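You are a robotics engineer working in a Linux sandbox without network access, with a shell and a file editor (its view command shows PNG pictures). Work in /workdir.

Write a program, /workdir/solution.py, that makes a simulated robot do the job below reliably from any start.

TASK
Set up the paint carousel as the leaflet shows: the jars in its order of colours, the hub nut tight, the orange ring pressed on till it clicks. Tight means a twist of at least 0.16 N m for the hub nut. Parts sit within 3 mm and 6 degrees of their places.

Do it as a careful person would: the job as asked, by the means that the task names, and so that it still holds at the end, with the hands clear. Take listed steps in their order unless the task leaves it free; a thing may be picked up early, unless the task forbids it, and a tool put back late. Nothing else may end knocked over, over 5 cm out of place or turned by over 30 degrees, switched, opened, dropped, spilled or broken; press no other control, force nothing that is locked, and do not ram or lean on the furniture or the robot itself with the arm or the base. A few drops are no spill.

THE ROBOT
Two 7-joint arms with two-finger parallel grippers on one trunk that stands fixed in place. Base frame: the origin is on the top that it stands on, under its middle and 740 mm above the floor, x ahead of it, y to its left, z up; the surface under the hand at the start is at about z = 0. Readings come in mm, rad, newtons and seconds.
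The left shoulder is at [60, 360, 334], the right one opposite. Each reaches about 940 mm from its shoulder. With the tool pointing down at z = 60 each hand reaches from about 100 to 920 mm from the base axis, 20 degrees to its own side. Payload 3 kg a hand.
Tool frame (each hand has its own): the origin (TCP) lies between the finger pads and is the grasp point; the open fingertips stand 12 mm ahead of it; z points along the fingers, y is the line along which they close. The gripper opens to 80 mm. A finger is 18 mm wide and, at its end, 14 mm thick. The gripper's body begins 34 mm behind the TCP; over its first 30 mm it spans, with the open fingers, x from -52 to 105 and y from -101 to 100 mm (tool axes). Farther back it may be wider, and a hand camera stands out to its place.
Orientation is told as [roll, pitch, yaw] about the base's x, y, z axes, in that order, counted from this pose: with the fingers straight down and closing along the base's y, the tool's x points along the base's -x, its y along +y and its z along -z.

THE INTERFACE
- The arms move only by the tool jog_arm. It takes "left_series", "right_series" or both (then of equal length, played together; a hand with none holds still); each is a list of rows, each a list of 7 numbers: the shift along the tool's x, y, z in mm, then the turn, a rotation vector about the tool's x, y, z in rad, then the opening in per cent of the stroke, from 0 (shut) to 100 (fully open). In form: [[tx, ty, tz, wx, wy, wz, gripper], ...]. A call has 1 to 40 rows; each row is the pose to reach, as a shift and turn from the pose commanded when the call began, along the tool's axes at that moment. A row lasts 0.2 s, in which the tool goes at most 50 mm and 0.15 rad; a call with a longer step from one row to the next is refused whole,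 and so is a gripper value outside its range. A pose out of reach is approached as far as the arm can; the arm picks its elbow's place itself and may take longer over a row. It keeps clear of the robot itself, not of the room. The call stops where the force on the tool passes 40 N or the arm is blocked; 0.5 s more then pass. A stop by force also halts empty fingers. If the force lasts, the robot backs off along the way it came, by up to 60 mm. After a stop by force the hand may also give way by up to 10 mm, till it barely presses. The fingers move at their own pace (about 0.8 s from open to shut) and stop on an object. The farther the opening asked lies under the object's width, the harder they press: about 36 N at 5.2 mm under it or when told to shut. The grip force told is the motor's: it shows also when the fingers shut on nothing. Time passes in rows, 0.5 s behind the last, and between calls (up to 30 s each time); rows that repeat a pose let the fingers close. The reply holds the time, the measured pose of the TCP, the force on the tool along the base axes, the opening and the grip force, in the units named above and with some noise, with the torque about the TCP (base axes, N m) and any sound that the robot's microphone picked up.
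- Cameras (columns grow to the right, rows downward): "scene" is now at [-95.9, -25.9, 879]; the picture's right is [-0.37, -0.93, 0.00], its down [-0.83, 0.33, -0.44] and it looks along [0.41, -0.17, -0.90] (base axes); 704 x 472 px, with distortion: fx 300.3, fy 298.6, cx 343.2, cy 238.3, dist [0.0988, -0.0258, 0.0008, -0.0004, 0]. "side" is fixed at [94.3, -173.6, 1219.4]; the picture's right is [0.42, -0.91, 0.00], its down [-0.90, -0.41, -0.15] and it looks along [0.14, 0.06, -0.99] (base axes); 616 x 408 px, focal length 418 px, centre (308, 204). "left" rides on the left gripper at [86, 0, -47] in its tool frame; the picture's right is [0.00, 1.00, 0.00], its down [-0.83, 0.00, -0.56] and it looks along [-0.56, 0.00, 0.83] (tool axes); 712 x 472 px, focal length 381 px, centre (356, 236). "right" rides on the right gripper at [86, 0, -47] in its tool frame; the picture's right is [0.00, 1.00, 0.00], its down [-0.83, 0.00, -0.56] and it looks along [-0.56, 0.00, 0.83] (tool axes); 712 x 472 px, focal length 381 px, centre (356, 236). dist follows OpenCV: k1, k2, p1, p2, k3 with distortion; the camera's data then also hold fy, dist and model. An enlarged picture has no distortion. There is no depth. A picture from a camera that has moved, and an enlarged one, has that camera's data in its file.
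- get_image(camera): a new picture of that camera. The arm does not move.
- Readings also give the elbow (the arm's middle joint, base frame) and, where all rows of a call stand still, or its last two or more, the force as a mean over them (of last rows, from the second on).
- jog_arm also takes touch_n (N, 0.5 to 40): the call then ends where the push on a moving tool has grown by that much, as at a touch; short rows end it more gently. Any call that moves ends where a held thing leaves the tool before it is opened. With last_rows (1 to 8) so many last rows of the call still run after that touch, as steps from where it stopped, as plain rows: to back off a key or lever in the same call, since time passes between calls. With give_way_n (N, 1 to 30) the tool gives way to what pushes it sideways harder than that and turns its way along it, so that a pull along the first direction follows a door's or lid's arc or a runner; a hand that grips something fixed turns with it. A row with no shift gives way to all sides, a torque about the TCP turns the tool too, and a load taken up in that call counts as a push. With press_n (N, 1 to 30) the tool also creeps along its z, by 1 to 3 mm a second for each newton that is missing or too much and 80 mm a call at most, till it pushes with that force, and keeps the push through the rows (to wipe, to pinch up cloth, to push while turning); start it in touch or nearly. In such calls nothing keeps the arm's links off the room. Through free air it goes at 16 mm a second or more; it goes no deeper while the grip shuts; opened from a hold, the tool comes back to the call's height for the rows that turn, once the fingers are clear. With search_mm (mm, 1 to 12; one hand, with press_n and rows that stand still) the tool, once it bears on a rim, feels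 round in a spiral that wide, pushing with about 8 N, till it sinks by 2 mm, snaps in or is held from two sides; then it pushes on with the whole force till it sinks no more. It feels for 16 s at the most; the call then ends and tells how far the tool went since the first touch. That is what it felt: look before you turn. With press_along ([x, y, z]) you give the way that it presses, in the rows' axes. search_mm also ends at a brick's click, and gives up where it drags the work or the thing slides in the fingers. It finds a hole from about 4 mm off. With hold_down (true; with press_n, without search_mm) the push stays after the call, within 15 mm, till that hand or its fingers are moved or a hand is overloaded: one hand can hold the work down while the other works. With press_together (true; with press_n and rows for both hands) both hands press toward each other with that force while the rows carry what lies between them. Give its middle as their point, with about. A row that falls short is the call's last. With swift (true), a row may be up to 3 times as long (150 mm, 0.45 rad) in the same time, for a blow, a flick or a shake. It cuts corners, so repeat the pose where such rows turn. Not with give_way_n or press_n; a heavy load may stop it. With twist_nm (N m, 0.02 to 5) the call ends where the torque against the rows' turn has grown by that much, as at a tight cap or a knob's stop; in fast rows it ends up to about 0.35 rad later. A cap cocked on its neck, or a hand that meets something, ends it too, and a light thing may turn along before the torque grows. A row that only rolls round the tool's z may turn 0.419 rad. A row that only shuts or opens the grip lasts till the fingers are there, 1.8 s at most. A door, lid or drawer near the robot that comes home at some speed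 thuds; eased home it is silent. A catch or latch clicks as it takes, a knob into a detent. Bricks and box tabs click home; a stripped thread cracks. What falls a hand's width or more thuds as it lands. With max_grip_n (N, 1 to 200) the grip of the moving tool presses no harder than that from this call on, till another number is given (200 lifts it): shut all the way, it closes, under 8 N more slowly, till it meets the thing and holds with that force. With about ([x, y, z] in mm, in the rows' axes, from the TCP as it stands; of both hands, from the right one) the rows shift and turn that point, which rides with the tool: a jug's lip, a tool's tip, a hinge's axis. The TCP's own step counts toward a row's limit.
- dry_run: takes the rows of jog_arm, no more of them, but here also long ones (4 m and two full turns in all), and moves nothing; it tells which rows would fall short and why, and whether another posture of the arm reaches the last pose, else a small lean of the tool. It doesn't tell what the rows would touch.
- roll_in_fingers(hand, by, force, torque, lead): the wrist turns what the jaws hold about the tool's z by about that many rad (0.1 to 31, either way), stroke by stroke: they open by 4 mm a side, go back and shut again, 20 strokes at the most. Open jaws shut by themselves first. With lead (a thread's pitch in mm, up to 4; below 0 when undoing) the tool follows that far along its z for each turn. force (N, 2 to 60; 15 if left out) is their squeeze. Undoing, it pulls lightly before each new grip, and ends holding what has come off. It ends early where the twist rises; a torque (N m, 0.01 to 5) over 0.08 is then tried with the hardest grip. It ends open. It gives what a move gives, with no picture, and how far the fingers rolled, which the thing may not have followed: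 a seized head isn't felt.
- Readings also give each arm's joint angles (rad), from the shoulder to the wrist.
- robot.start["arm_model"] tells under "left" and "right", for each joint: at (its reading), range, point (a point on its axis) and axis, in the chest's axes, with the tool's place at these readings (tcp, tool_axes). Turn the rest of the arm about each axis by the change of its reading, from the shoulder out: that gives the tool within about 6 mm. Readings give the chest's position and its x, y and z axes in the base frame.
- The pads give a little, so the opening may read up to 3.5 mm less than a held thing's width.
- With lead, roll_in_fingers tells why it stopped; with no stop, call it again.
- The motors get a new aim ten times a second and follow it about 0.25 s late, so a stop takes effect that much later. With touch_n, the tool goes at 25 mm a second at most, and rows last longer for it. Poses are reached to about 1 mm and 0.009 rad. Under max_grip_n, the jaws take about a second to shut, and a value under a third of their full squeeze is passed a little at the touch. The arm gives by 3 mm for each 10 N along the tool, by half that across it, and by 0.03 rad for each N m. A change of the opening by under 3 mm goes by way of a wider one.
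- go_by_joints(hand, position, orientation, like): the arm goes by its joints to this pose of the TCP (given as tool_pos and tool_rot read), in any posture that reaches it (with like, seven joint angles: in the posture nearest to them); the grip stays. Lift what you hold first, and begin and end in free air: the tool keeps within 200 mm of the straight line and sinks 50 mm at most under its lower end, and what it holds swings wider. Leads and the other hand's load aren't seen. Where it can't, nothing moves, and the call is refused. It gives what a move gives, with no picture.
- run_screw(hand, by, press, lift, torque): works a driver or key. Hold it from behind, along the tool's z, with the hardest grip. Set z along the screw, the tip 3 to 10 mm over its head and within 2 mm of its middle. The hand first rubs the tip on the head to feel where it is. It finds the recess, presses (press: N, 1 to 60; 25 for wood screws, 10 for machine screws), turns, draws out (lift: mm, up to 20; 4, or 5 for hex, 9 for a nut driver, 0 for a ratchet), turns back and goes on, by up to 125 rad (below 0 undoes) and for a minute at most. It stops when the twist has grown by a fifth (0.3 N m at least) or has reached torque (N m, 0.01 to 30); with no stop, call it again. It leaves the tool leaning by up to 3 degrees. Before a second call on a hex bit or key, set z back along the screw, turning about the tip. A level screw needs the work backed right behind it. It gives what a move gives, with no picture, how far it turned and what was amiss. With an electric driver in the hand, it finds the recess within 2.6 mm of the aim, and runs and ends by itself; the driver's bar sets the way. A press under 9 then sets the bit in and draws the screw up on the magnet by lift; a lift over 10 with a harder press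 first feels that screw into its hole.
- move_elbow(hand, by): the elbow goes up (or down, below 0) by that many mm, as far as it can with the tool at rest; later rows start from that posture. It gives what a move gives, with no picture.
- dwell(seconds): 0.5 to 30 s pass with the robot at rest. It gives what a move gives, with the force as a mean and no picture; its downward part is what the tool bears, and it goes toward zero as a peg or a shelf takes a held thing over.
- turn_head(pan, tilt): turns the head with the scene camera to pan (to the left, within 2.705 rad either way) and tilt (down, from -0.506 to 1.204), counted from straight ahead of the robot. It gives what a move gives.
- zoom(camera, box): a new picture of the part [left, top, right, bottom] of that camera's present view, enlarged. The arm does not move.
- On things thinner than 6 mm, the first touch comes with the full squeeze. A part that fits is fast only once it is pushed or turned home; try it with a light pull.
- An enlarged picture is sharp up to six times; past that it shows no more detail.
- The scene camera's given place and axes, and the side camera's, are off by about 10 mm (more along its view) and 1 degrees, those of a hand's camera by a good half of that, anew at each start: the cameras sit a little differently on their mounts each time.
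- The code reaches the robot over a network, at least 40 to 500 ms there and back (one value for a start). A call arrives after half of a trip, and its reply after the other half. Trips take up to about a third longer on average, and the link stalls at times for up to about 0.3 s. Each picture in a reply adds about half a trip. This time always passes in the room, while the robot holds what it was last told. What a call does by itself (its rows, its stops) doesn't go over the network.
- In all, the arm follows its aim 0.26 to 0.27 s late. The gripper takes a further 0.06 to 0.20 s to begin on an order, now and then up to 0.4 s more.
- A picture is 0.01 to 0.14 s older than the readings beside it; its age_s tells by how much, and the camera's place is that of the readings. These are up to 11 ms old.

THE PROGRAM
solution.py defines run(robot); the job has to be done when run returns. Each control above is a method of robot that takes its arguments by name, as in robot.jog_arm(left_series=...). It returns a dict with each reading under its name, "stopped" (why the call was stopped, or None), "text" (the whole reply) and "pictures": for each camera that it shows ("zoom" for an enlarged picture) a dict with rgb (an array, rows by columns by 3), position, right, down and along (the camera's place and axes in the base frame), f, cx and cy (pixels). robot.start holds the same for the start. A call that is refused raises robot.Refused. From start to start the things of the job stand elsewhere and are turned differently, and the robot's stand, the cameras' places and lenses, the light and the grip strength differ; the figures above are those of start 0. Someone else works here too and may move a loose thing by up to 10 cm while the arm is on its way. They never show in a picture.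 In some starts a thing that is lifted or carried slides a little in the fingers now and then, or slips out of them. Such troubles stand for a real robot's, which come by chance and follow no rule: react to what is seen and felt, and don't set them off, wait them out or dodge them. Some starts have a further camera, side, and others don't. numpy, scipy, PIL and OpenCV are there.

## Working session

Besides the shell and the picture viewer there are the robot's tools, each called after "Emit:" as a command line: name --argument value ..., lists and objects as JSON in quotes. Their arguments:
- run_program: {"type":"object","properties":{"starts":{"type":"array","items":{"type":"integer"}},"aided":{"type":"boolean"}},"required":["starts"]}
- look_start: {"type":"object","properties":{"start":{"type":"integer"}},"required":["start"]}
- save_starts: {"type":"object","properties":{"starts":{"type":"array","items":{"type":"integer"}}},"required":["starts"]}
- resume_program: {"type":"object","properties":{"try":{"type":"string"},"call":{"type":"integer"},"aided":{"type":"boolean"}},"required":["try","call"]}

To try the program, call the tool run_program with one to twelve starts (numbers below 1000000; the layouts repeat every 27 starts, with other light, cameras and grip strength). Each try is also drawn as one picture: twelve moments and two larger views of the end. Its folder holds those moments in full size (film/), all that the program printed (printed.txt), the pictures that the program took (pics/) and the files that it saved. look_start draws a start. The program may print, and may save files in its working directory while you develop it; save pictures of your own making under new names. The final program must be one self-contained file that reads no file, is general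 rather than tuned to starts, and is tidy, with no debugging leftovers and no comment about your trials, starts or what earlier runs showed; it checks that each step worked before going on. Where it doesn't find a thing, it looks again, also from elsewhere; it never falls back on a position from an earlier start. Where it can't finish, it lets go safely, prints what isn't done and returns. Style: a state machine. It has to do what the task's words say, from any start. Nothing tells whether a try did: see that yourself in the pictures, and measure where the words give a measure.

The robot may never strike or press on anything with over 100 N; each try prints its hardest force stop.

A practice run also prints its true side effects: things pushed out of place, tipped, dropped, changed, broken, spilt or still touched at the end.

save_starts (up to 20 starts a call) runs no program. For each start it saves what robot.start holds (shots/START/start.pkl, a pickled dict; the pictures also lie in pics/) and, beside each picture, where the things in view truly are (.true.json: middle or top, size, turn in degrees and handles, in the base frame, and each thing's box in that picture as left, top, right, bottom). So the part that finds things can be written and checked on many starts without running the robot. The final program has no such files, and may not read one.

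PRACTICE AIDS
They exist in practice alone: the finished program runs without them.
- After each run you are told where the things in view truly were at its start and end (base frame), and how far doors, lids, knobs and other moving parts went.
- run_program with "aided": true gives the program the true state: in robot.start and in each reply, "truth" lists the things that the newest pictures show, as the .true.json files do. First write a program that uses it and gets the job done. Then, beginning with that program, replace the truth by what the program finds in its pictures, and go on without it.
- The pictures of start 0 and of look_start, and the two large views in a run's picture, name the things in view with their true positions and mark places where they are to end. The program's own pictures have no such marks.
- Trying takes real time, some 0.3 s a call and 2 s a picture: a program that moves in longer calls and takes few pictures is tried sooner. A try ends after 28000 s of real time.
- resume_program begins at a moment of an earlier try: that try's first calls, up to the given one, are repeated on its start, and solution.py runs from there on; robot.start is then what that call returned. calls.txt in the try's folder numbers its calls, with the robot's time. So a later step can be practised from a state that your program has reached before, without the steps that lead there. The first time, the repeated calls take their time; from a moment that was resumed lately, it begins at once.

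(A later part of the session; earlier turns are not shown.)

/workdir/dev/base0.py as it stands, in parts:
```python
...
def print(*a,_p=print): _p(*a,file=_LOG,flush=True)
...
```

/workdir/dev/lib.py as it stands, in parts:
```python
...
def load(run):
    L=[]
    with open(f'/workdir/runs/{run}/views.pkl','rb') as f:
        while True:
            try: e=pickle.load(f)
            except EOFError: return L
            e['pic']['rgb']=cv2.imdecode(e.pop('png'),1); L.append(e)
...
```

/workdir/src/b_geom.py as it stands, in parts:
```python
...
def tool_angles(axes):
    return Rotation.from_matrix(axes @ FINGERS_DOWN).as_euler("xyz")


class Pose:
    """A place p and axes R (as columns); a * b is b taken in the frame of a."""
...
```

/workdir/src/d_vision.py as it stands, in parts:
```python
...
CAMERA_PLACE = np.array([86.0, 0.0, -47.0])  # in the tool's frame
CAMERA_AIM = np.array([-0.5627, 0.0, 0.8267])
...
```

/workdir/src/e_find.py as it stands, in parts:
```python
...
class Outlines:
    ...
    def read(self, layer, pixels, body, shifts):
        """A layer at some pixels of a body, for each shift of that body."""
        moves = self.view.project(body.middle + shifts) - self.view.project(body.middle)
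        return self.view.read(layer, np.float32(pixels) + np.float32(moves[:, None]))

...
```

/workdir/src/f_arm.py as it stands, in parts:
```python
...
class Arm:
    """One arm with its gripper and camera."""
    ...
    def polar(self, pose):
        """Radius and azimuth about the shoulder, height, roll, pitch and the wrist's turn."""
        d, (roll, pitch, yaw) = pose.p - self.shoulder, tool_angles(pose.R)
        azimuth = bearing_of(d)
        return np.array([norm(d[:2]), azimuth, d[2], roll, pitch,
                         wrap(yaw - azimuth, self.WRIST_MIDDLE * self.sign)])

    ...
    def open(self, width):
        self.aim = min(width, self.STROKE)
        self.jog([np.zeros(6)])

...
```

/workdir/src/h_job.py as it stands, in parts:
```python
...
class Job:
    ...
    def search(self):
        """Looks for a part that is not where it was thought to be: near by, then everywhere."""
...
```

View /tmp/m.png

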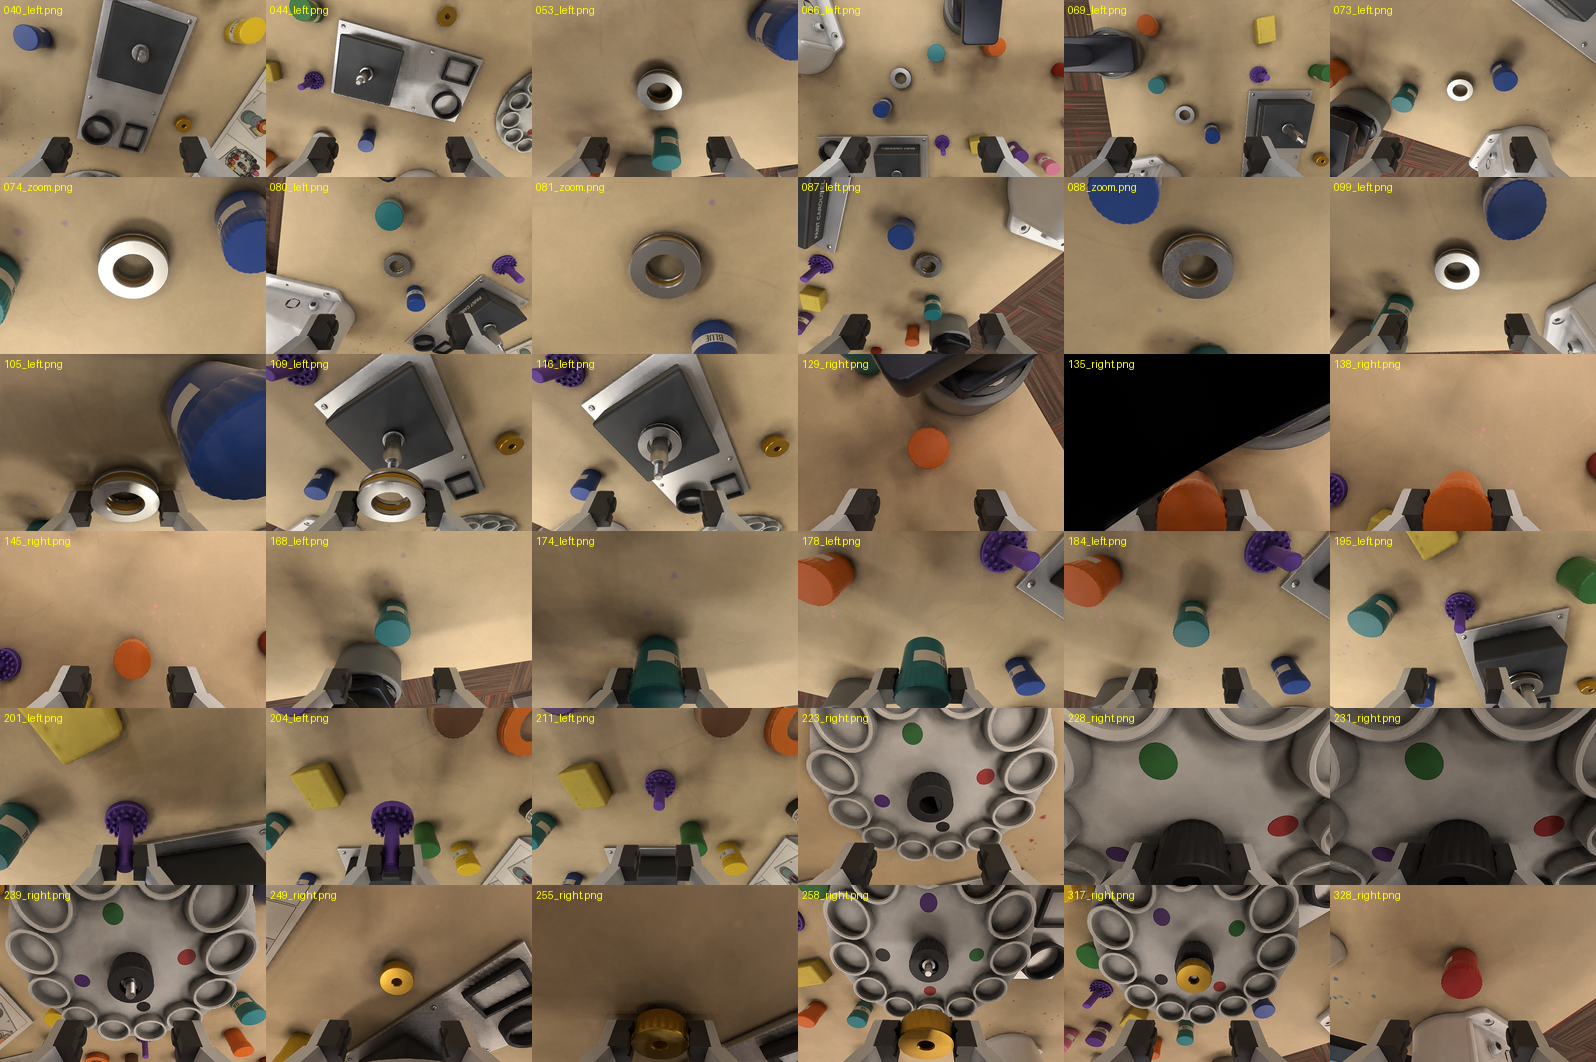

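```bash
cd /workdir; for r in 030_start8 032_start92 033_start89 034_start90 036_start110 037_start142 038_start89 039_start146; do echo "== $r"; grep -B4 "TROUBLE the .* fell short" runs/$r/log.txt | grep -v "pic\|recognise\|held\|slid" | cut -c1-230; done | head -70
```

```text
== 030_start8
GRASP turntable real 253
    186 268.1 jog r 5 {'touch_n': 4} [282.4, -536.3, 76.2] [0.0, 0.0, 0.511] F [0.0, -0.1, 0.3] Mz 0.03 o 64.1 q3 -1.318 right hand out of reach, approached as far as the arm can: row 2 (row 2: the arm would meet the robot's body;
  TROUBLE the right arm fell short of its aim
--
CARRY cup real 1158
    957 1345.0 jog l 5  [133.4, -152.6, 107.1] [0.004, 0.0, -0.523] F [-0.2, 1.1, 0.6] Mz -0.02 o 52.6 q3 -0.038
    958 1353.5 jog l 39  [411.5, 63.1, 231.6] [0.002, -0.002, -2.598] F [-0.2, -0.3, 0.7] Mz 0.01 o 52.6 q3 -0.613
    959 1361.2 jog l 28  [289.6, -318.3, 185.4] [-0.005, 0.002, 2.114] F [-0.4, 0.0, -0.7] Mz -0.04 o 52.6 q3 0.81 left hand out of reach, approached as far as the arm can: row 24 (row 24: the arm would meet the other arm; short b
  TROUBLE the left arm fell short of its aim
== 032_start92
CARRY black real 916
    546 1030.7 jog l 5  [252.5, 529.8, 97.3] [0.0, -0.002, 1.049] F [0.4, -0.9, -0.6] Mz 0.03 o 34.8 q3 1.613
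    547 1031.8 jog l 31  [253.5, 530.8, 103.2] [0.0, -0.002, 1.049] F [0.9, -0.1, -1.3] Mz 0.01 o 34.8 q3 1.604 left hand out of reach, approached as far as the arm can: row 1 (row 1: joint 4 at its end (1 is at the shoulder); sho
  TROUBLE the left arm fell short of its aim
== 033_start89
GRASP turntable real 295
    161 291.1 jog r 5 {'touch_n': 4} [283.7, -535.1, 77.2] [-0.001, -0.004, 0.77] F [0.1, -0.3, -0.3] Mz -0.01 o 63.9 q3 -1.265 right hand out of reach, approached as far as the arm can: row 2 (row 2: the arm would meet the robot'
  TROUBLE the right arm fell short of its aim
== 034_start90
    dry 1 fall short: row 1 (row 1: the arm would meet the robot's body; short by 575.0 mm and 0.122 rad; another posture of the arm reaches the last pose)
    REFUSED go_by_joints it found no way there; nothing moved
    1160 1063.9 jog r 39  [309.3, 16.7, 237.2] [0.002, -0.112, -2.583] F [-1.1, 0.6, 0.2] Mz -0.03 o 79.9 q3 1.333
    1161 1066.5 jog r 12  [88.9, 90.6, 190.5] [0.003, -0.145, -1.398] F [0.3, 0.2, 0.0] Mz -0.03 o 79.9 q3 1.609 right hand out of reach, approached as far as the arm can: row 10 (row 10: the arm would meet the robot's body; short
  TROUBLE the right arm fell short of its aim
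== 036_start110
    423 715.3 go_ r 0  [506.8, -249.9, 409.7] [-0.002, -0.004, 2.634] F [0.5, 0.2, -0.8] Mz 0.06 o 48.0 q3 -0.035
    REFUSED go_by_joints it found no way there; nothing moved
    425 724.0 jog r 39  [506.6, -250.2, 410.7] [0.0, 0.002, 2.402] F [0.7, -0.2, -0.7] Mz 0.0 o 48.0 q3 0.0
    426 728.5 jog r 19  [91.5, 97.3, 188.7] [0.005, -0.003, -2.386] F [0.3, -0.5, -0.8] Mz -0.03 o 48.0 q3 0.592 right hand out of reach, approached as far as the arm can: row 18 (row 18: the arm would meet the robot's body; short
  TROUBLE the right arm fell short of its aim
== 037_start142
CARRY yellow real 273
    186 348.1 jog r 5  [127.0, 217.5, 95.1] [0.0, -0.145, 2.615] F [0.3, 0.2, -1.1] Mz 0.01 o 34.8 q3 0.112
    187 349.5 jog r 12  [125.8, 217.8, 183.2] [0.002, -0.153, 2.623] F [0.5, 0.7, -0.2] Mz -0.03 o 34.8 q3 0.133 right hand out of reach, approached as far as the arm can: row 3 (row 3: the arm would meet the other arm; short by 4
  TROUBLE the right arm fell short of its aim
== 038_start89
GRASP turntable real 421
    249 350.6 jog r 5 {'touch_n': 4} [282.6, -533.8, 78.7] [0.003, -0.002, 0.77] F [0.6, 0.2, -0.5] Mz 0.01 o 64.0 q3 -1.264 right hand out of reach, approached as far as the arm can: row 2 (row 2: the arm would meet the robot's b
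  TROUBLE the right arm fell short of its aim
== 039_start146
    REFUSED go_by_joints it found no way there; nothing moved
    848 1219.2 jog l 4  [251.8, 530.6, 185.3] [0.002, 0.0, -0.519] F [-0.8, -0.6, -0.3] Mz 0.01 o 48.3 q3 1.237
APPROACH black real 1484
    851 1220.7 jog l 4  [253.5, 531.6, 135.8] [-0.004, 0.0, -0.52] F [1.1, -0.2, 0.5] Mz 0.05 o 59.8 q3 1.569 left hand out of reach, approached as far as the arm can: row 2 (row 2: joint 2, 4 at its end (1 is at the shoulder); sh
  TROUBLE the left arm fell short of its aim
```

```bash
cd /workdir; cat > dev/picpose.py <<'EOF'
import json
exec(open('/workdir/dev/lib.py').read())
def tool_of(js):
    C=np.array([js['right'],js['down'],js['along']]).T
    T=np.array([[0,1,0],np.cross(CAMERA_AIM,[0,1,0]),CAMERA_AIM]).T
    U,_,V=np.linalg.svd(C@T.T); R=U@V
    return Pose(np.array(js['position'])-R@CAMERA_PLACE,R)
class R0: start={}
ARMS={s:Arm(R0,s) for s in('left','right')}
if __name__=='__main__':
    run,lo,hi=sys.argv[1],int(sys.argv[2]),int(sys.argv[3])
    for f in sorted(glob.glob(f'runs/{run}/pics/*t.json'),key=lambda p:int(os.path.basename(p).split('_')[0])):
        n,h=os.path.basename(f)[:-5].split('_')
        if lo<=int(n)<=hi:
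            t=tool_of(json.load(open(f))); a=ARMS[h]; p=a.polar(t)
            print(n,h,t.p,tool_angles(t.R).round(3).tolist(),'r %.0f az %.2f twist %.2f'%(p[0],p[1],p[5]-a.WRIST_MIDDLE*a.sign))
EOF
python3 dev/picpose.py 041_start23 900 1101; echo; python3 dev/picpose.py 041_start20 50 135;  python3 dev/picpose.py 041_start20 317 420; echo; python3 dev/picpose.py 040_start14 45 200; sed -n 1,200p src/c_kit.py | grep -n -i "sponge\|DROPS\|LIKENESS"
```

```text
901 left [335.65 392.01 185.01] [-0.003, -0.002, 1.572] r 278 az 0.12 twist 2.24
910 left [352.2  440.38  92.82] [-0.004, 0.3, -0.473] r 303 az 0.27 twist 0.04
916 left [335.26 447.87  32.99] [0.001, 0.3, -0.471] r 289 az 0.31 twist 0.01
919 left [399.82 400.31  95.91] [0.001, 0.303, -0.516] r 342 az 0.12 twist 0.15
925 left [398.52 399.45  94.36] [0.005, 0.297, -0.514] r 341 az 0.12 twist 0.15
935 left [398.28 399.01  97.13] [0.001, 0.001, -0.784] r 341 az 0.11 twist -0.11
940 left [397.18 399.71  33.83] [0.001, 0.001, -0.784] r 340 az 0.12 twist -0.12
943 left [190.2   34.89 158.58] [0.007, 0.0, -2.09] r 350 az -1.19 twist -0.12
949 left [193.59  33.03 157.62] [-0.003, 0.003, -2.09] r 353 az -1.18 twist -0.12
970 left [277.97 540.04  87.63] [-0.002, -0.002, 1.051] r 283 az 0.69 twist 1.15
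975 left [278.14 538.21  25.37] [-0.003, -0.002, 1.041] r 282 az 0.69 twist 1.14
982 left [ 305.21 -186.16  103.16] [-0.033, -0.02, 1.593] r 599 az -1.15 twist -2.76
995 left [457.39 379.5   88.58] [0.006, -0.001, -1.046] r 398 az 0.05 twist -0.31
1005 left [457.46 380.05  87.31] [0.002, 0.005, -1.047] r 398 az 0.05 twist -0.31
1011 left [458.74 379.43  25.13] [0.003, -0.006, -1.038] r 399 az 0.05 twist -0.30
1014 left [ 306.06 -183.86   88.07] [-0.003, -0.001, 1.57] r 597 az -1.15 twist -2.78
1022 left [ 305.5  -184.71   84.56] [-0.004, -0.047, 1.562] r 597 az -1.15 twist -2.79
1034 left [501.35 539.28 108.65] [0.003, -0.002, -0.518] r 476 az 0.39 twist -0.12
1039 left [498.92 541.25  46.44] [0.002, -0.002, -0.518] r 475 az 0.39 twist -0.12
1044 left [ 232.54 -184.47  113.67] [-0.003, -0.004, 2.094] r 571 az -1.26 twist -2.14
1051 left [ 235.33 -185.83  110.59] [-0.003, -0.001, 2.102] r 573 az -1.26 twist -2.14
1061 left [419.23 166.89 107.97] [-0.005, 0.006, -1.573] r 408 az -0.49 twist -0.29
1066 left [418.75 167.26  46.  ] [0.003, 0.003, -1.566] r 407 az -0.49 twist -0.29
1069 left [ 232.11 -182.6   136.65] [0.002, -0.003, 1.832] r 569 az -1.26 twist -2.40
1075 left [ 232.97 -185.11  140.45] [0.001, -0.005, 1.842] r 572 az -1.26 twist -2.39
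1085 left [425.3  285.78  77.86] [-0.001, 0.003, -1.307] r 373 az -0.20 twist -0.32
1090 left [426.3  284.59  15.59] [0.005, 0.001, -1.308] r 374 az -0.20 twist -0.32
1094 left [ 232.42 -185.27  127.67] [-0.001, 0.003, 1.834] r 572 az -1.26 twist -2.40
1101 left [ 235.29 -185.72  129.31] [-0.0, -0.013, 1.827] r 573 az -1.26 twist -2.41

053 left [163.74 -80.88  80.  ] [0.003, 0.002, 2.879] r 453 az -1.34 twist -1.28
066 left [150.54 -81.17 252.23] [-0.003, 0.35, -0.003] r 450 az -1.37 twist 2.15
069 left [166.34 -65.33 252.2 ] [0.0, 0.348, -1.57] r 438 az -1.33 twist 0.54
073 left [ 190.31 -117.97  169.73] [0.004, 0.001, -2.619] r 495 az -1.30 twist -0.53
080 left [111.45 -97.42 170.45] [-0.004, -0.002, -1.049] r 460 az -1.46 twist 1.19
087 left [ 169.41 -196.42  169.01] [0.001, -0.001, 2.098] r 567 az -1.38 twist -2.02
099 left [ 140.   -146.81   79.26] [0.004, 0.003, 3.1] r 513 az -1.41 twist -0.98
105 left [ 139.52 -147.11   16.68] [0.002, -0.001, 3.102] r 513 az -1.42 twist -0.98
109 left [ 368.7  -163.75  130.32] [0.004, -0.005, -2.102] r 608 az -1.04 twist -0.28
116 left [ 369.24 -161.59  130.4 ] [0.002, -0.004, -2.094] r 606 az -1.04 twist -0.27
129 right [92.29 84.56 84.08] [-0.004, 0.597, 1.045] r 446 az 1.50 twist -1.24
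135 right [74.8  55.7  33.46] [-0.004, 0.598, 1.045] r 416 az 1.54 twist -1.28
317 right [ 368.93 -160.29  167.18] [0.005, 0.008, 2.505] r 368 az 0.57 twist 1.15
328 right [126.56 218.41  95.42] [0.003, -0.001, 2.089] r 582 az 1.46 twist -0.15
337 right [237.55  23.98 257.  ] [-0.002, -0.294, 2.095] r 423 az 1.14 twist 0.17
341 right [349.9  218.19 256.56] [0.006, -0.297, 3.138] r 647 az 1.11 twist 1.25
344 right [175.65 189.06 184.54] [-0.0, 0.003, 2.62] r 561 az 1.36 twist 0.47
348 right [ 97.56 168.   184.19] [0.002, -0.001, 1.046] r 529 az 1.50 twist -1.24
357 right [237.58  23.55 256.78] [-0.001, -0.299, 2.095] r 423 az 1.14 twist 0.17
360 right [350.04 217.86 256.96] [0.005, -0.295, 3.138] r 647 az 1.11 twist 1.25
364 right [174.76 189.05 184.86] [-0.0, 0.003, 2.615] r 561 az 1.36 twist 0.47
368 right [ 96.84 167.85 185.06] [-0.002, -0.003, 1.044] r 529 az 1.50 twist -1.24
374 left [268.26 299.53 210.47] [0.002, -0.296, -2.622] r 217 az -0.28 twist -1.55
402 right [130.39 210.76  95.26] [0.005, -0.151, 2.322] r 575 az 1.45 twist 0.09
407 right [125.46 217.63  34.07] [0.001, -0.153, 2.322] r 581 az 1.46 twist 0.08
411 right [259.66 161.01  96.92] [-0.001, -0.146, 2.097] r 558 az 1.20 twist 0.11
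417 right [261.16 158.5   96.42] [-0.0, -0.157, 2.106] r 556 az 1.20 twist 0.12

055 left [ 132.88 -219.01   78.28] [-0.0, 0.0, -2.093] r 584 az -1.45 twist 0.14
077 left [356.92 633.42 332.55] [-0.001, 0.6, 0.902] r 404 az 0.74 twist 0.94
081 left [590.77 549.02 187.33] [-0.001, 0.003, -0.522] r 563 az 0.34 twist -0.08
085 left [611.85 469.92 187.63] [0.001, -0.0, 1.045] r 563 az 0.20 twist 1.63
090 left [669.21 570.36 187.57] [-0.003, 0.003, -2.094] r 645 az 0.33 twist -1.64
094 left [401.99 737.61 187.75] [-0.002, -0.004, 0.0] r 509 az 0.83 twist -0.05
099 left [460.07 796.   187.09] [-0.001, 0.0, -1.573] r 592 az 0.83 twist -1.62
104 left [459.94 680.03 187.35] [0.001, -0.001, 1.567] r 512 az 0.67 twist 1.68
108 left [483.33 146.16 337.89] [-0.002, 0.499, -1.504] r 474 az -0.47 twist -0.25
112 left [602.17  46.83 187.52] [0.001, -0.001, -1.048] r 626 az -0.52 twist 0.26
116 left [581.22 -31.74 187.53] [-0.002, -0.0, 0.524] r 652 az -0.64 twist 1.95
121 left [332.14 -22.62 230.52] [0.001, -0.002, -1.567] r 470 az -0.95 twist 0.17
125 left [390.03 -80.12 230.87] [0.002, 0.005, -3.14] r 550 az -0.93 twist -1.43
130 left [274.14 -80.36 230.46] [-0.001, -0.003, -0.005] r 490 az -1.12 twist 1.90
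136 right [ 483.23 -146.9   333.03] [-0.006, 0.5, 1.5] r 474 az 0.47 twist 0.25
141 left [ 182.74 -192.67  169.5 ] [-0.0, -0.002, -2.618] r 566 az -1.35 twist -0.48
148 left [ 103.3  -170.91  169.81] [0.002, -0.004, -1.048] r 533 az -1.49 twist 1.23
157 left [ 276.02 -302.35  193.85] [0.002, -0.304, 2.619] r 697 az -1.26 twist -1.62
190 left [ 137.13 -213.5    78.24] [0.001, -0.148, -2.311] r 579 az -1.44 twist -0.09
196 left [ 131.72 -221.67   17.18] [0.002, -0.153, -2.302] r 586 az -1.45 twist -0.07
200 left [ 179.42 -121.74   78.1 ] [-0.003, -0.148, -1.052] r 496 az -1.33 twist 1.06
8:STEPS = ("bearing", "turntable", "nut") + JARS + ("sponge", "cup", "scrubber", "ring")
14:CUP_HOLDER, SPONGE_HOLDER = np.array([-35.0, -175.0, 5.0]), np.array([40.0, -175.0, 5.0])
33:    sponge=Shape([Box((-25, -18, 0), (25, 18, 26), 2.0, face=True)]),
40:TWO_FACED = ("bearing", "sponge")  # the same either way up
45:              sponge=Pose(SPONGE_HOLDER, spun(np.pi / 2)), cup=Pose(CUP_HOLDER),
54:             sponge=Grip(25, 35.6, 10, 60, 48), cup=Grip(46, 52.4, 18, 76, 66),
56:SPONGE_LENGTHWISE = Grip(25, 49.6, 10, 74, 62, axis=0)
59:DROPS = dict(bearing=6.0, scrubber=19.0)
60:LIKENESS = dict(turntable=1, sponge=2)  # in how many turns a part fits its place; round ones in any
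75:    bearing=(0.0, -0.11, 0.22), nut=(-0.6, 0.17, -0.89), sponge=(0.1, 0.0, -0.53), cup=(-0.9, -0.85, 0.32),
```

```bash
cd /workdir; ls shots | sort -n | tr '\n' ' '; echo; cat shots/23/pics/*scene*.true.json | head -c 600; echo; grep -h "touch_n.*out of reach\|press_n.*out of reach\|twist_nm.*out of reach" runs/03[0-9]*/log.txt | cut -c1-330 | head -30; echo; grep -h "^   seat" runs/03[2-9]*/log.txt | wc -l; grep -B3 "^   seat" runs/03[2-9]*/log.txt | grep "press_n" | cut -c1-220 | head -40; cat dev/t8.py | head -50
```

```text
0 1 2 3 4 5 6 7 8 9 10 11 12 13 

    186 268.1 jog r 5 {'touch_n': 4} [282.4, -536.3, 76.2] [0.0, 0.0, 0.511] F [0.0, -0.1, 0.3] Mz 0.03 o 64.1 q3 -1.318 right hand out of reach, approached as far as the arm can: row 2 (row 2: the arm would meet the robot's body; short by 9.0 mm and 
    397 608.1 jog l 8 {'touch_n': 4} [35.6, 221.9, 35.7] [-0.002, 0.899, -1.045] F [-0.1, 0.4, -0.8] Mz -0.01 o 59.8 q3 -0.305 left hand out of reach, approached as far as the arm can: row 7 (row 7: the arm would meet the robot's body; short by 4.0 mm and 0
    161 291.1 jog r 5 {'touch_n': 4} [283.7, -535.1, 77.2] [-0.001, -0.004, 0.77] F [0.1, -0.3, -0.3] Mz -0.01 o 63.9 q3 -1.265 right hand out of reach, approached as far as the arm can: row 2 (row 2: the arm would meet the robot's body; short by 9.0 mm and 
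    78 146.5 jog l 7 {'touch_n': 4} [143.8, 265.6, 36.1] [0.0, 0.9, -0.786] F [0.2, 0.0, 0.1] Mz -0.01 o 59.9 q3 0.009 left hand out of reach, approached as far as the arm can: row 6 (row 6: the arm would meet the robot's body; short by 3.0 mm and 0
    249 350.6 jog r 5 {'touch_n': 4} [282.6, -533.8, 78.7] [0.003, -0.002, 0.77] F [0.6, 0.2, -0.5] Mz 0.01 o 64.0 q3 -1.264 right hand out of reach, approached as far as the arm can: row 2 (row 2: the arm would meet the robot's body; short by 11.0 mm and

276
runs/032_start81/log.txt-    243 436.8 jog r 8 {'press_n': 8} [319.7, -160.6, 82.0] [-0.002, -0.007, 2.618] F [-1.1, 0.1, -3.1] Mz 0.02 o 40.0 q3 0.103
runs/032_start81/log.txt-    244 453.0 jog r 8 {'press_n': 10, 'search_mm': 5} [319.5, -160.6, 78.7] [0.0, -0.002, 2.625] F [-1.5, 1.8, -2.7] Mz 0.01 o 40.0 q3 0.113 stopped in row 8 (right hand): it sank and bears again
runs/032_start81/log.txt-    471 830.9 jog l 8 {'press_n': 8} [278.3, -238.2, 94.6] [0.009, 0.005, -0.785] F [0.5, 1.3, 7.3] Mz 0.0 o 34.7 q3 0.387
runs/032_start81/log.txt-    804 1380.3 jog l 8 {'press_n': 8} [284.4, -335.2, 51.1] [-0.004, 0.0, 2.091] F [-1.0, 5.8, 8.2] Mz 0.01 o 53.3 q3 0.691
runs/032_start91/log.txt-    176 319.9 jog r 8 {'press_n': 8} [319.4, -159.1, 79.4] [0.0, 0.005, 2.361] F [-2.4, -1.3, 5.6] Mz -0.03 o 38.7 q3 0.265
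runs/032_start92/log.txt-    154 338.9 jog l 8 {'press_n': 8} [371.6, 189.5, 90.4] [-0.005, -0.001, 0.005] F [2.5, 1.6, -1.9] Mz -0.04 o 39.8 q3 -0.325
runs/032_start92/log.txt-    155 358.1 jog l 8 {'press_n': 10, 'search_mm': 5} [372.2, 190.2, 79.8] [-0.002, 0.0, 0.005] F [-5.4, -6.0, 5.4] Mz 0.02 o 39.8 q3 -0.288
runs/032_start92/log.txt-    390 822.9 jog l 8 {'press_n': 8} [414.8, 113.8, 93.4] [-0.007, 0.0, -2.843] F [-0.9, 1.6, 7.5] Mz 0.01 o 35.2 q3 0.394
runs/032_start93/log.txt-    222 343.5 jog r 8 {'press_n': 8} [370.2, -9.9, 93.8] [-0.004, 0.006, -2.346] F [4.6, 1.5, -1.2] Mz -0.01 o 38.8 q3 0.161
runs/032_start93/log.txt-    223 350.9 jog r 8 {'press_n': 10, 'search_mm': 5} [370.5, -8.9, 80.2] [0.002, -0.004, -2.346] F [0.1, -1.0, -1.1] Mz -0.02 o 38.8 q3 0.161 stopped in row 8 (right hand): it sank and bears aga
runs/032_start93/log.txt-    567 902.8 jog r 8 {'press_n': 8} [324.4, 67.1, 95.6] [0.007, 0.004, -2.866] F [1.8, -3.2, 6.6] Mz 0.0 o 34.9 q3 -0.11
runs/033_start89/log.txt-    193 341.8 jog r 8 {'press_n': 8} [321.4, -160.4, 103.4] [0.005, 0.006, 0.26] F [-7.1, 5.3, 3.3] Mz 0.05 o 38.8 q3 1.621
runs/033_start89/log.txt-    194 345.1 jog r 8 {'press_n': 10, 'search_mm': 5} [320.6, -159.4, 81.5] [-0.042, -0.025, 0.246] F [1.4, -0.2, -7.0] Mz 0.05 o 38.8 q3 1.733 stopped in row 8 (right hand): it sank and bears ag
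runs/033_start91/log.txt-    248 459.1 jog r 8 {'press_n': 8} [320.4, -159.8, 92.1] [0.003, 0.0, 1.568] F [-3.7, 4.2, -0.6] Mz 0.0 o 40.0 q3 0.311
runs/033_start91/log.txt-    249 476.8 jog r 8 {'press_n': 10, 'search_mm': 5} [319.4, -159.0, 78.4] [0.002, 0.024, 1.581] F [0.7, -0.2, -3.1] Mz 0.03 o 40.0 q3 0.295 stopped in row 8 (right hand): it sank and bears agai
runs/033_start93/log.txt-    271 549.2 jog r 8 {'press_n': 8} [370.1, -9.5, 86.4] [-0.002, 0.002, -2.355] F [-1.2, -3.8, -1.9] Mz 0.0 o 38.5 q3 0.124
runs/033_start93/log.txt-    272 556.6 jog r 8 {'press_n': 10, 'search_mm': 5} [370.4, -10.5, 79.5] [-0.005, 0.004, -2.353] F [0.4, -0.3, -2.5] Mz 0.03 o 38.5 q3 0.138 stopped in row 8 (right hand): it sank and bears aga
runs/033_start93/log.txt-    423 821.9 jog r 8 {'press_n': 8} [324.8, -84.3, 103.7] [-0.001, -0.002, 2.346] F [-2.4, -5.0, 6.9] Mz 0.01 o 34.8 q3 0.126
runs/033_start93/log.txt-    424 824.5 jog r 8 {'press_n': 10, 'search_mm': 5} [324.4, -85.3, 94.5] [-0.016, -0.01, 2.348] F [0.9, 1.0, 0.6] Mz 0.01 o 34.8 q3 0.131 stopped in row 8 (right hand): it sank and bears again,
runs/033_start93/log.txt-    525 976.0 jog l 8 {'press_n': 8} [456.8, -14.4, 94.8] [0.0, -0.001, -1.871] F [1.8, 0.7, 7.0] Mz 0.02 o 34.8 q3 1.948
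runs/033_start93/log.txt-    674 1200.7 jog l 8 {'press_n': 8} [409.7, -185.4, 32.7] [-0.003, 0.003, 1.58] F [-0.9, 3.9, 8.5] Mz -0.09 o 35.7 q3 0.565
runs/033_start93/log.txt-    699 1239.1 jog l 8 {'press_n': 8} [336.2, -185.7, 51.5] [0.002, 0.01, 2.103] F [-1.3, -2.7, 6.5] Mz -0.03 o 53.0 q3 0.386
runs/033_start94/log.txt-    743 1183.4 jog r 8 {'press_n': 8, 'press_along': [0.05197656850149629, 0.004993220717969031, 0.9986358215454074]} [360.6, -134.0, 30.1] [-0.005, -0.051, 1.571] F [0.1, 0.2, 8.9] Mz -0.04 o 35
runs/036_start110/log.txt-    249 414.1 jog r 8 {'press_n': 8} [369.8, -9.5, 89.8] [-0.005, -0.002, -0.007] F [-1.5, -3.4, -2.5] Mz -0.01 o 39.7 q3 1.847
runs/036_start110/log.txt-    250 424.0 jog r 8 {'press_n': 10, 'search_mm': 5} [369.6, -9.6, 78.4] [-0.003, 0.005, -0.007] F [-1.1, -0.2, -1.4] Mz -0.02 o 39.7 q3 1.899 stopped in row 8 (right hand): it sank and bears a
runs/036_start110/log.txt-    696 1133.7 jog r 8 {'press_n': 8} [411.3, -183.7, 37.2] [-0.001, -0.005, 1.573] F [-1.6, 0.7, 8.0] Mz 0.05 o 36.0 q3 0.194
runs/036_start110/log.txt-    697 1140.3 jog r 8 {'press_n': 10, 'search_mm': 5} [409.0, -184.3, 26.2] [0.0, 0.002, 1.569] F [0.3, 0.4, 0.9] Mz -0.03 o 36.0 q3 0.143 stopped in row 8 (right hand): it sank and bears again
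runs/036_start110/log.txt-    722 1176.6 jog r 8 {'press_n': 8} [335.6, -184.1, 51.0] [0.0, -0.001, 0.785] F [-0.8, -1.9, 7.1] Mz -0.01 o 52.3 q3 -0.021
runs/036_start113/log.txt-    202 357.6 jog r 8 {'press_n': 8} [370.0, -109.3, 78.9] [0.0, 0.002, 2.611] F [-3.9, -2.1, 4.0] Mz 0.01 o 39.9 q3 0.726
runs/036_start113/log.txt-    304 554.4 jog r 8 {'press_n': 8} [282.4, -109.2, 95.1] [-0.005, 0.0, 1.044] F [-0.3, -0.1, 7.0] Mz 0.01 o 35.4 q3 0.279
runs/036_start113/log.txt-    573 945.4 jog l 8 {'press_n': 8} [292.9, -68.6, 94.4] [0.004, -0.002, -2.073] F [-1.7, 2.7, 7.2] Mz 0.04 o 35.0 q3 0.41
runs/036_start113/log.txt-    635 1039.3 jog r 8 {'press_n': 8} [410.6, -285.6, 36.8] [0.002, -0.011, 1.561] F [0.2, -2.0, 6.3] Mz -0.02 o 35.9 q3 -0.026
runs/036_start113/log.txt-    636 1047.7 jog r 8 {'press_n': 10, 'search_mm': 5} [408.9, -285.9, 28.1] [-0.004, 0.04, 1.567] F [0.0, -0.2, 1.2] Mz -0.02 o 36.0 q3 -0.171 stopped in row 8 (right hand): it sank and bears a
runs/036_start116/log.txt-    339 543.8 jog r 8 {'press_n': 8} [319.6, -160.0, 83.9] [-0.002, 0.01, 1.309] F [0.3, 0.0, -3.4] Mz 0.0 o 38.7 q3 1.707
runs/036_start116/log.txt-    340 549.8 jog r 8 {'press_n': 10, 'search_mm': 5} [320.0, -159.4, 77.9] [0.0, 0.01, 1.309] F [-0.7, -0.8, -2.3] Mz 0.05 o 38.7 q3 1.735 stopped in row 8 (right hand): it sank and bears again
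runs/037_start135/log.txt-    269 498.4 jog r 8 {'press_n': 8} [320.0, -160.3, 91.7] [0.004, -0.023, 1.569] F [-0.4, -4.1, -3.2] Mz -0.02 o 39.8 q3 0.031
runs/037_start135/log.txt-    270 506.5 jog r 8 {'press_n': 10, 'search_mm': 5} [320.2, -161.1, 79.3] [0.004, -0.026, 1.569] F [0.5, -0.3, -2.1] Mz -0.04 o 39.8 q3 0.038 stopped in row 8 (right hand): it sank and bears a
runs/037_start142/log.txt-    271 506.7 jog r 8 {'press_n': 8} [369.8, -110.3, 79.1] [0.0, -0.003, 1.56] F [-1.0, -0.5, 2.7] Mz -0.04 o 39.8 q3 1.803
runs/037_start142/log.txt-    825 1453.0 jog l 8 {'press_n': 8} [328.4, -33.2, 92.9] [0.003, 0.007, -2.899] F [-2.3, 3.6, 7.7] Mz 0.06 o 34.9 q3 0.105
runs/037_start142/log.txt-    851 1499.0 jog r 8 {'press_n': 8} [296.0, -63.7, 95.0] [-0.004, 0.002, 1.011] F [-1.0, 0.3, 9.6] Mz -0.01 o 34.9 q3 0.553
exec(open('/workdir/dev/lib.py').read())
D,TR=pickle.load(open('/tmp/tones.pkl','rb'))
class R: start={}
import builtins
pr=builtins.print; print=lambda *a:None
def fake(self,picks,travel):
    for c,pick,puts in picks:
        if any(self.comes_free([pick,h,t]) for t,h,_ in ladders(self.arm,pick,-pick.R[:,2])): self.c=c; return (self,pick,puts[0][1]*held_in(pick,self.part.pose))
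Planner.search=fake
Job.use=lambda s,a:setattr(s,'arm',a)
for s in map(int,sys.argv[1:]):
    run=f'026_start{s}'; le,base=calibrated(run); P=pickle.load(open(f'runs/{run}/parts.pkl','rb')); V=[mkview(e,le) for e in load(run)[:4]]
    if s==38: P['teal']=(TR[s]['teal'][0],LEVEL)
    j=Job(R); j.views=V; room=j.room; room.base=base
    room.cards=[Body(Shape([Box((0,-w/2,0),(2,w/2,h))],bulk=[Box((0,-w/2,-60),(140,w/2,h))]),Pose(*c)) for c,(w,h,l) in zip(P.pop('cards'),CARDS)]
    room.parts={n:Pose(*v) for n,v in P.items()}; room.top=TableTop(V,[room.body(n) for n in room.parts]); t=time.time(); out=[]; st=j.choose
    try:
      while st!=j.inspect:
        st=st()
        if st==j.approach:
            p,pick,g=j.move; room.parts[j.name]=g
            if not j.aside: room.mounted.add(j.name)
            if j.aside or p.c>9: out.append('%s %s t%.1f c%.0f%s'%(j.name,p.arm.side[0],tool_angles(pick.R)[1],p.c,' ->%d,%d'%tuple(g.p[:2]) if j.aside else ''))
            st=j.choose
    except (GiveUp,Trouble) as e: out.append(str(e))
    pr(s,'%.0fs'%(time.time()-t),' | '.join(out))cat: 'shots/23/pics/*scene*.true.json': No such file or directory
```

```bash
cd /workdir; python3 - <<'EOF'
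import glob,re
for f in sorted(glob.glob('runs/03[0-9]*/log.txt')):
    L=open(f).read().split('\n')
    for i,l in enumerate(L):
        if l.startswith('SEAT sponge'):
            held=next((x for x in L[i::-1] if x.startswith('   held')),'')
            rec0=next((x for x in L[i::-1] if x.startswith('   recognise sponge')),'')
            rest=L[i+1:i+16]
            seat=next((x for x in rest if x.startswith('   seat')),'')
            rec=next((x for x in rest if x.startswith('   recognise sponge')),'')
            n=sum('press_n' in x for x in rest[:7]); touch=any('touch' in x.split('}')[-1] for x in rest[:4])
            last=[x for x in rest[:7] if 'touch_n' in x][-1]
            print(f[5:-8],last.split()[3],re.sub(' +',' ',held[3:70]),'|',n,re.sub(' +',' ',seat),re.search(r'F \[.*?\]',last).group(0),'|',re.sub(' +',' ',rec[rec.find(']')+1:])[:42])
EOF
sed -n 1,66p src/c_kit.py
```

```text
030_start0 l held [ 0.14 0. 24.8 ] seen [-3.46 -0. 22.29] (0.87037037037037 | 0  seat [-0.27 0.28 0.1 ] F [0.6, -0.4, -0.4] |  [ 0.34 -0.08 0. ] 0.000 q 0.84 n 68 [-0.0
030_start1 r held [-0.62 -0. 23.8 ] seen [-1.41 0. 21.1 ] (0.82352941176470 | 2  seat [-0.32 1.94 -2.2 ] F [-0.1, 0.1, 0.5] |  [-0.14 -0.42 0. ] 0.021 q 0.65 n 68 [ 0.0
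030_start7 r held [ 0.31 -0. 24.4 ] seen [-5.29 -0. 22.75] (0.78787878787878 | 2  seat [-1.01 -2.87 -2.22] F [0.3, 0.4, -0.1] |  [-1.17 -1.37 -0. ] 0.011 q 0.72 n 68 [ 0.
030_start8 l held [-1.39 0. 24.2 ] seen [-6.47 -0. 23.51] (0.609375, 64) | 2  seat [ 1.55 -1.33 -0.46] F [0.8, -0.8, 0.1] |  [ 0.69 -0.15 0. ] 0.028 q 0.47 n 68 [ 0.0
032_start81 l held [ 0.68 -0. 25.3 ] seen [-2.1 -0. 25.38] (0.73529411764705 | 0  seat [-0.26 -0.4 0.1 ] F [0.1, 0.5, 0.4] |  [ 0.03 -1.51 0. ] 0.003 q 0.85 n 68 [-0.1
032_start92 r held [-0.59 0. 24.2 ] seen [-3.39 0. 23.81] (0.73255813953488 | 0  seat [-0.13 0.16 1.4 ] F [-0.3, 1.0, 0.5] |  [ 0.04 -1.29 0. ] 0.009 q 0.90 n 68 [ 0.0
033_start91 l held [ 0.36 -0. 25.2 ] seen [-3.09 -0. 23.61] (0.90909090909090 | 0  seat [ 0.81 -0.12 0.7 ] F [0.2, -0.5, 0.5] |  [ 0.84 -1.05 0. ] 0.003 q 0.94 n 68 [-0.2
033_start93 l held [-0.35 -0. 24.7 ] seen [-2.34 0. 23.21] (0.63513513513513 | 1  seat [ 0.02 -0.12 -0.52] F [-0.4, 0.9, -0.4] |  [-0. -1.81 -0. ] 0.010 q 0.88 n 68 [ 0.03
033_start94 r held [ 1.42 -0. 24.4 ] seen [-0.57 -0. 25.84] (0.75714285714285 | 1  seat [ 0.83 0.64 -0.01] F [0.2, -0.3, 0.2] |  [ 0.47 -0.77 0. ] 0.003 q 0.93 n 68 [ 0.1
036_start110 r held [ 0.33 -0. 24.9 ] seen [-5.63 0. 24.51] (0.58333333333333 | 2  seat [-1. 0.06 -3.7 ] F [-0.7, 0.0, 0.9] |  [-1.2 -0.82 0. ] 0.012 q 0.71 n 68 [ 0.13
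036_start111 r held [-0.37 0. 25. ] seen [-4.02 -0. 23.11] (0.71875, 64) | 0  seat [-0.57 0.08 0.5 ] F [0.4, 0.1, 0.6] |  [-0.45 -1.09 0. ] 0.005 q 0.76 n 68 [ 0.0
036_start113 r held [-0.5 -0. 25.7] seen [-4.23 -0. 23.79] (0.8596491228070176, | 2  seat [-1.36 -0.4 -2.6 ] F [0.7, -0.6, -1.0] |  [-1.1 -1.16 0. ] 0.004 q 0.78 n 68 [ 0.12
038_start116 l held [ 0.16 -0. 24.5 ] seen [-2.5 0. 23.9] (0.7166666666666667, | 2  seat [-1.27 -1.6 -1.07] F [0.3, -0.3, -0.2] |  [-1.19 -1.27 0. ] 0.000 q 0.91 n 68 [-0.1
038_start118 l held [-0.17 0. 25.4 ] seen [-4.2 0. 24.73] (0.81944444444444 | 2  seat [-0.56 0.39 -3.94] F [0.7, 0.1, 0.1] |  [-0.68 -0.04 0. ] 0.001 q 0.97 n 68 [-0.1
038_start120 l held [-0.36 -0. 25. ] seen [-0.91 0. 24.15] (0.48648648648648 | 2  seat [ 0.67 4.91 -7.75] F [-0.6, -0.6, 0.5] |  [ 1.25 -1.21 0. ] 0.005 q 0.76 n 68 [ 0.0
038_start89 l held [-0.44 -0. 25.3 ] seen [-4.67 -0. 22.73] (0.78333333333333 | 0  seat [-0.57 -0.52 0.1 ] F [1.3, 0.8, -0.4] |  [-0.24 -0.52 0. ] 0.003 q 0.87 n 68 [-0.1

# ---------------------------------------------------------------- the kit
# The base's frame: origin under the shaft, x away from its front, y to its left.
# The turntable's frame: x toward the red dot.

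JARS = ("red", "orange", "yellow", "green", "teal", "blue", "purple", "pink",
        "brown", "black", "grey", "white")  # anticlockwise from the red dot
STEPS = ("bearing", "turntable", "nut") + JARS + ("sponge", "cup", "scrubber", "ring")

SOCKETS = 88.0 * heading(np.arange(12) * np.pi / 6) + 5 * UP
DOTS = 54.6 * heading(np.arange(4) * np.pi / 2) + 5 * UP
DOT_COLOURS = JARS[::3]
GROOVE = 45.0 * heading(np.arange(12) * np.pi / 6) + 5 * UP  # between the hub and the sockets
CUP_HOLDER, SPONGE_HOLDER = np.array([-35.0, -175.0, 5.0]), np.array([40.0, -175.0, 5.0])

HOLDERS = [Cylinder(30.5, 5.6, 21, CUP_HOLDER), Box((17, -205, 5.6), (63, -145, 13.6))]
BASE = Shape([Box((-74.2, -214, 0), (74.2, 74, 5.6)), Box((-54.8, -54.8, 5.6), (54.8, 54.8, 44.8), 3.2),
              *HOLDERS, Cylinder(12.2, 44.8, 49.6), Cylinder(4, 49.6, 100)])
FLOORS = (0.0, 5.6, 44.8, 62.0)  # the heights of the table, the plate, the block and the mounted turntable
TURNTABLE = Shape(
    [Cylinder(113, 0, 5), Cylinder(20, 5, 32)],
    [circle(r, 16, socket, 12) for socket in SOCKETS for r in (17.6, 21.1)]
    + [circle(8.2, 5, dot, 12) for dot in DOTS],
    bulk=[Cylinder(113, 0, 5), Cylinder(20, 0, 32), *(Cylinder(21.1, 0, 16, socket) for socket in SOCKETS)])
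JAR = Shape([Cylinder(17, 0, 30, fillets=(2, 0), face=True), Cylinder(18, 30, 42, fillets=(0, 1.5), face=True)],
            bulk=[Cylinder(17, 0, 42, top_radius=18)])
SHAPES = dict(
    dict.fromkeys(JARS, JAR),
    turntable=TURNTABLE,
    bearing=Shape([Cylinder(24, 0, 12, face=True, hollows=[Cylinder(13, 0, 12)])]),
    nut=Shape([Cylinder(10, 0, 5.5, face=True, hollows=[Cylinder(5, 0, 4)]),
               Cylinder(16, 5.5, 18, face=True, hollows=[Cylinder(5, 7, 18)])]),
    sponge=Shape([Box((-25, -18, 0), (25, 18, 26), 2.0, face=True)]),
    cup=Shape([Cylinder(24.8, 0, 56, top_radius=26.7, fillets=(2, 0),
                        hollows=[Cylinder(22.6, 4, 56, top_radius=23.7)])],
              bulk=[Cylinder(25.5, 0, 56, top_radius=26.7)]),
    scrubber=Shape([Cylinder(19.6, 0, 6), Cylinder(6, 6, 48, fillets=(0, 1.2), face=True)],
                   bulk=[Cylinder(19.6, 0, 12), Cylinder(6, 0, 48)]),
    ring=Shape([Cylinder(30, 0, 14, face=True, hollows=[Cylinder(27, 0, 10), Cylinder(16, 10, 14)])]))
TWO_FACED = ("bearing", "sponge")  # the same either way up
UPRIGHT, FALLEN, HEAD_DOWN = 0.12, 1.0, 2.2  # a part's lean under the first, over the others

# Where the parts end, in the base's frame.
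PLACES = dict(bearing=Pose(45 * UP), turntable=Pose(57 * UP, spun(np.pi)), nut=Pose(89 * UP),
              sponge=Pose(SPONGE_HOLDER, spun(np.pi / 2)), cup=Pose(CUP_HOLDER),
              scrubber=Pose(CUP_HOLDER + 4 * UP), ring=Pose(CUP_HOLDER + 46 * UP))

# How a part is held: the tool's height over its foot, its width there, the squeeze, the opening on the
# way to it, the opening that lets it go, the part's axis along which it closes, how far a tilted tool
# stays back, and whether it is a rough grip, which leaves open how the part comes to lie in the fingers.
Grip = namedtuple("Grip", "height width force wide loose axis shy rough", defaults=[1, 0, False])
GRIPS = dict(bearing=Grip(17, 47.5, 25, 72, 62), turntable=Grip(22, 39.8, 200, 64, 54),
             nut=Grip(18, 31, 25, 56, 46), jar=Grip(34, 34.6, 20, 60, 48),
             sponge=Grip(25, 35.6, 10, 60, 48), cup=Grip(46, 52.4, 18, 76, 66),
             scrubber=Grip(46, 11.2, 30, 36, 26), ring=Grip(14.5, 59, 30, 80, 74))
SPONGE_LENGTHWISE = Grip(25, 49.6, 10, 74, 62, axis=0)

# The hand cannot follow these parts all the way down; it lets them go that much over their places.
DROPS = dict(bearing=6.0, scrubber=19.0)
LIKENESS = dict(turntable=1, sponge=2)  # in how many turns a part fits its place; round ones in any
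FASTENERS = ("nut", "ring")
THREAD_PITCH = 1.5
TIGHT = 0.3  # N m; well over the 0.16 that is asked, as the reading is noisy

# The two cards stand on their lower edge (y along it) and lean back.
CARDS = ((418, 305, 0.56), (243, 243, 0.51))  # width, height, lean
```

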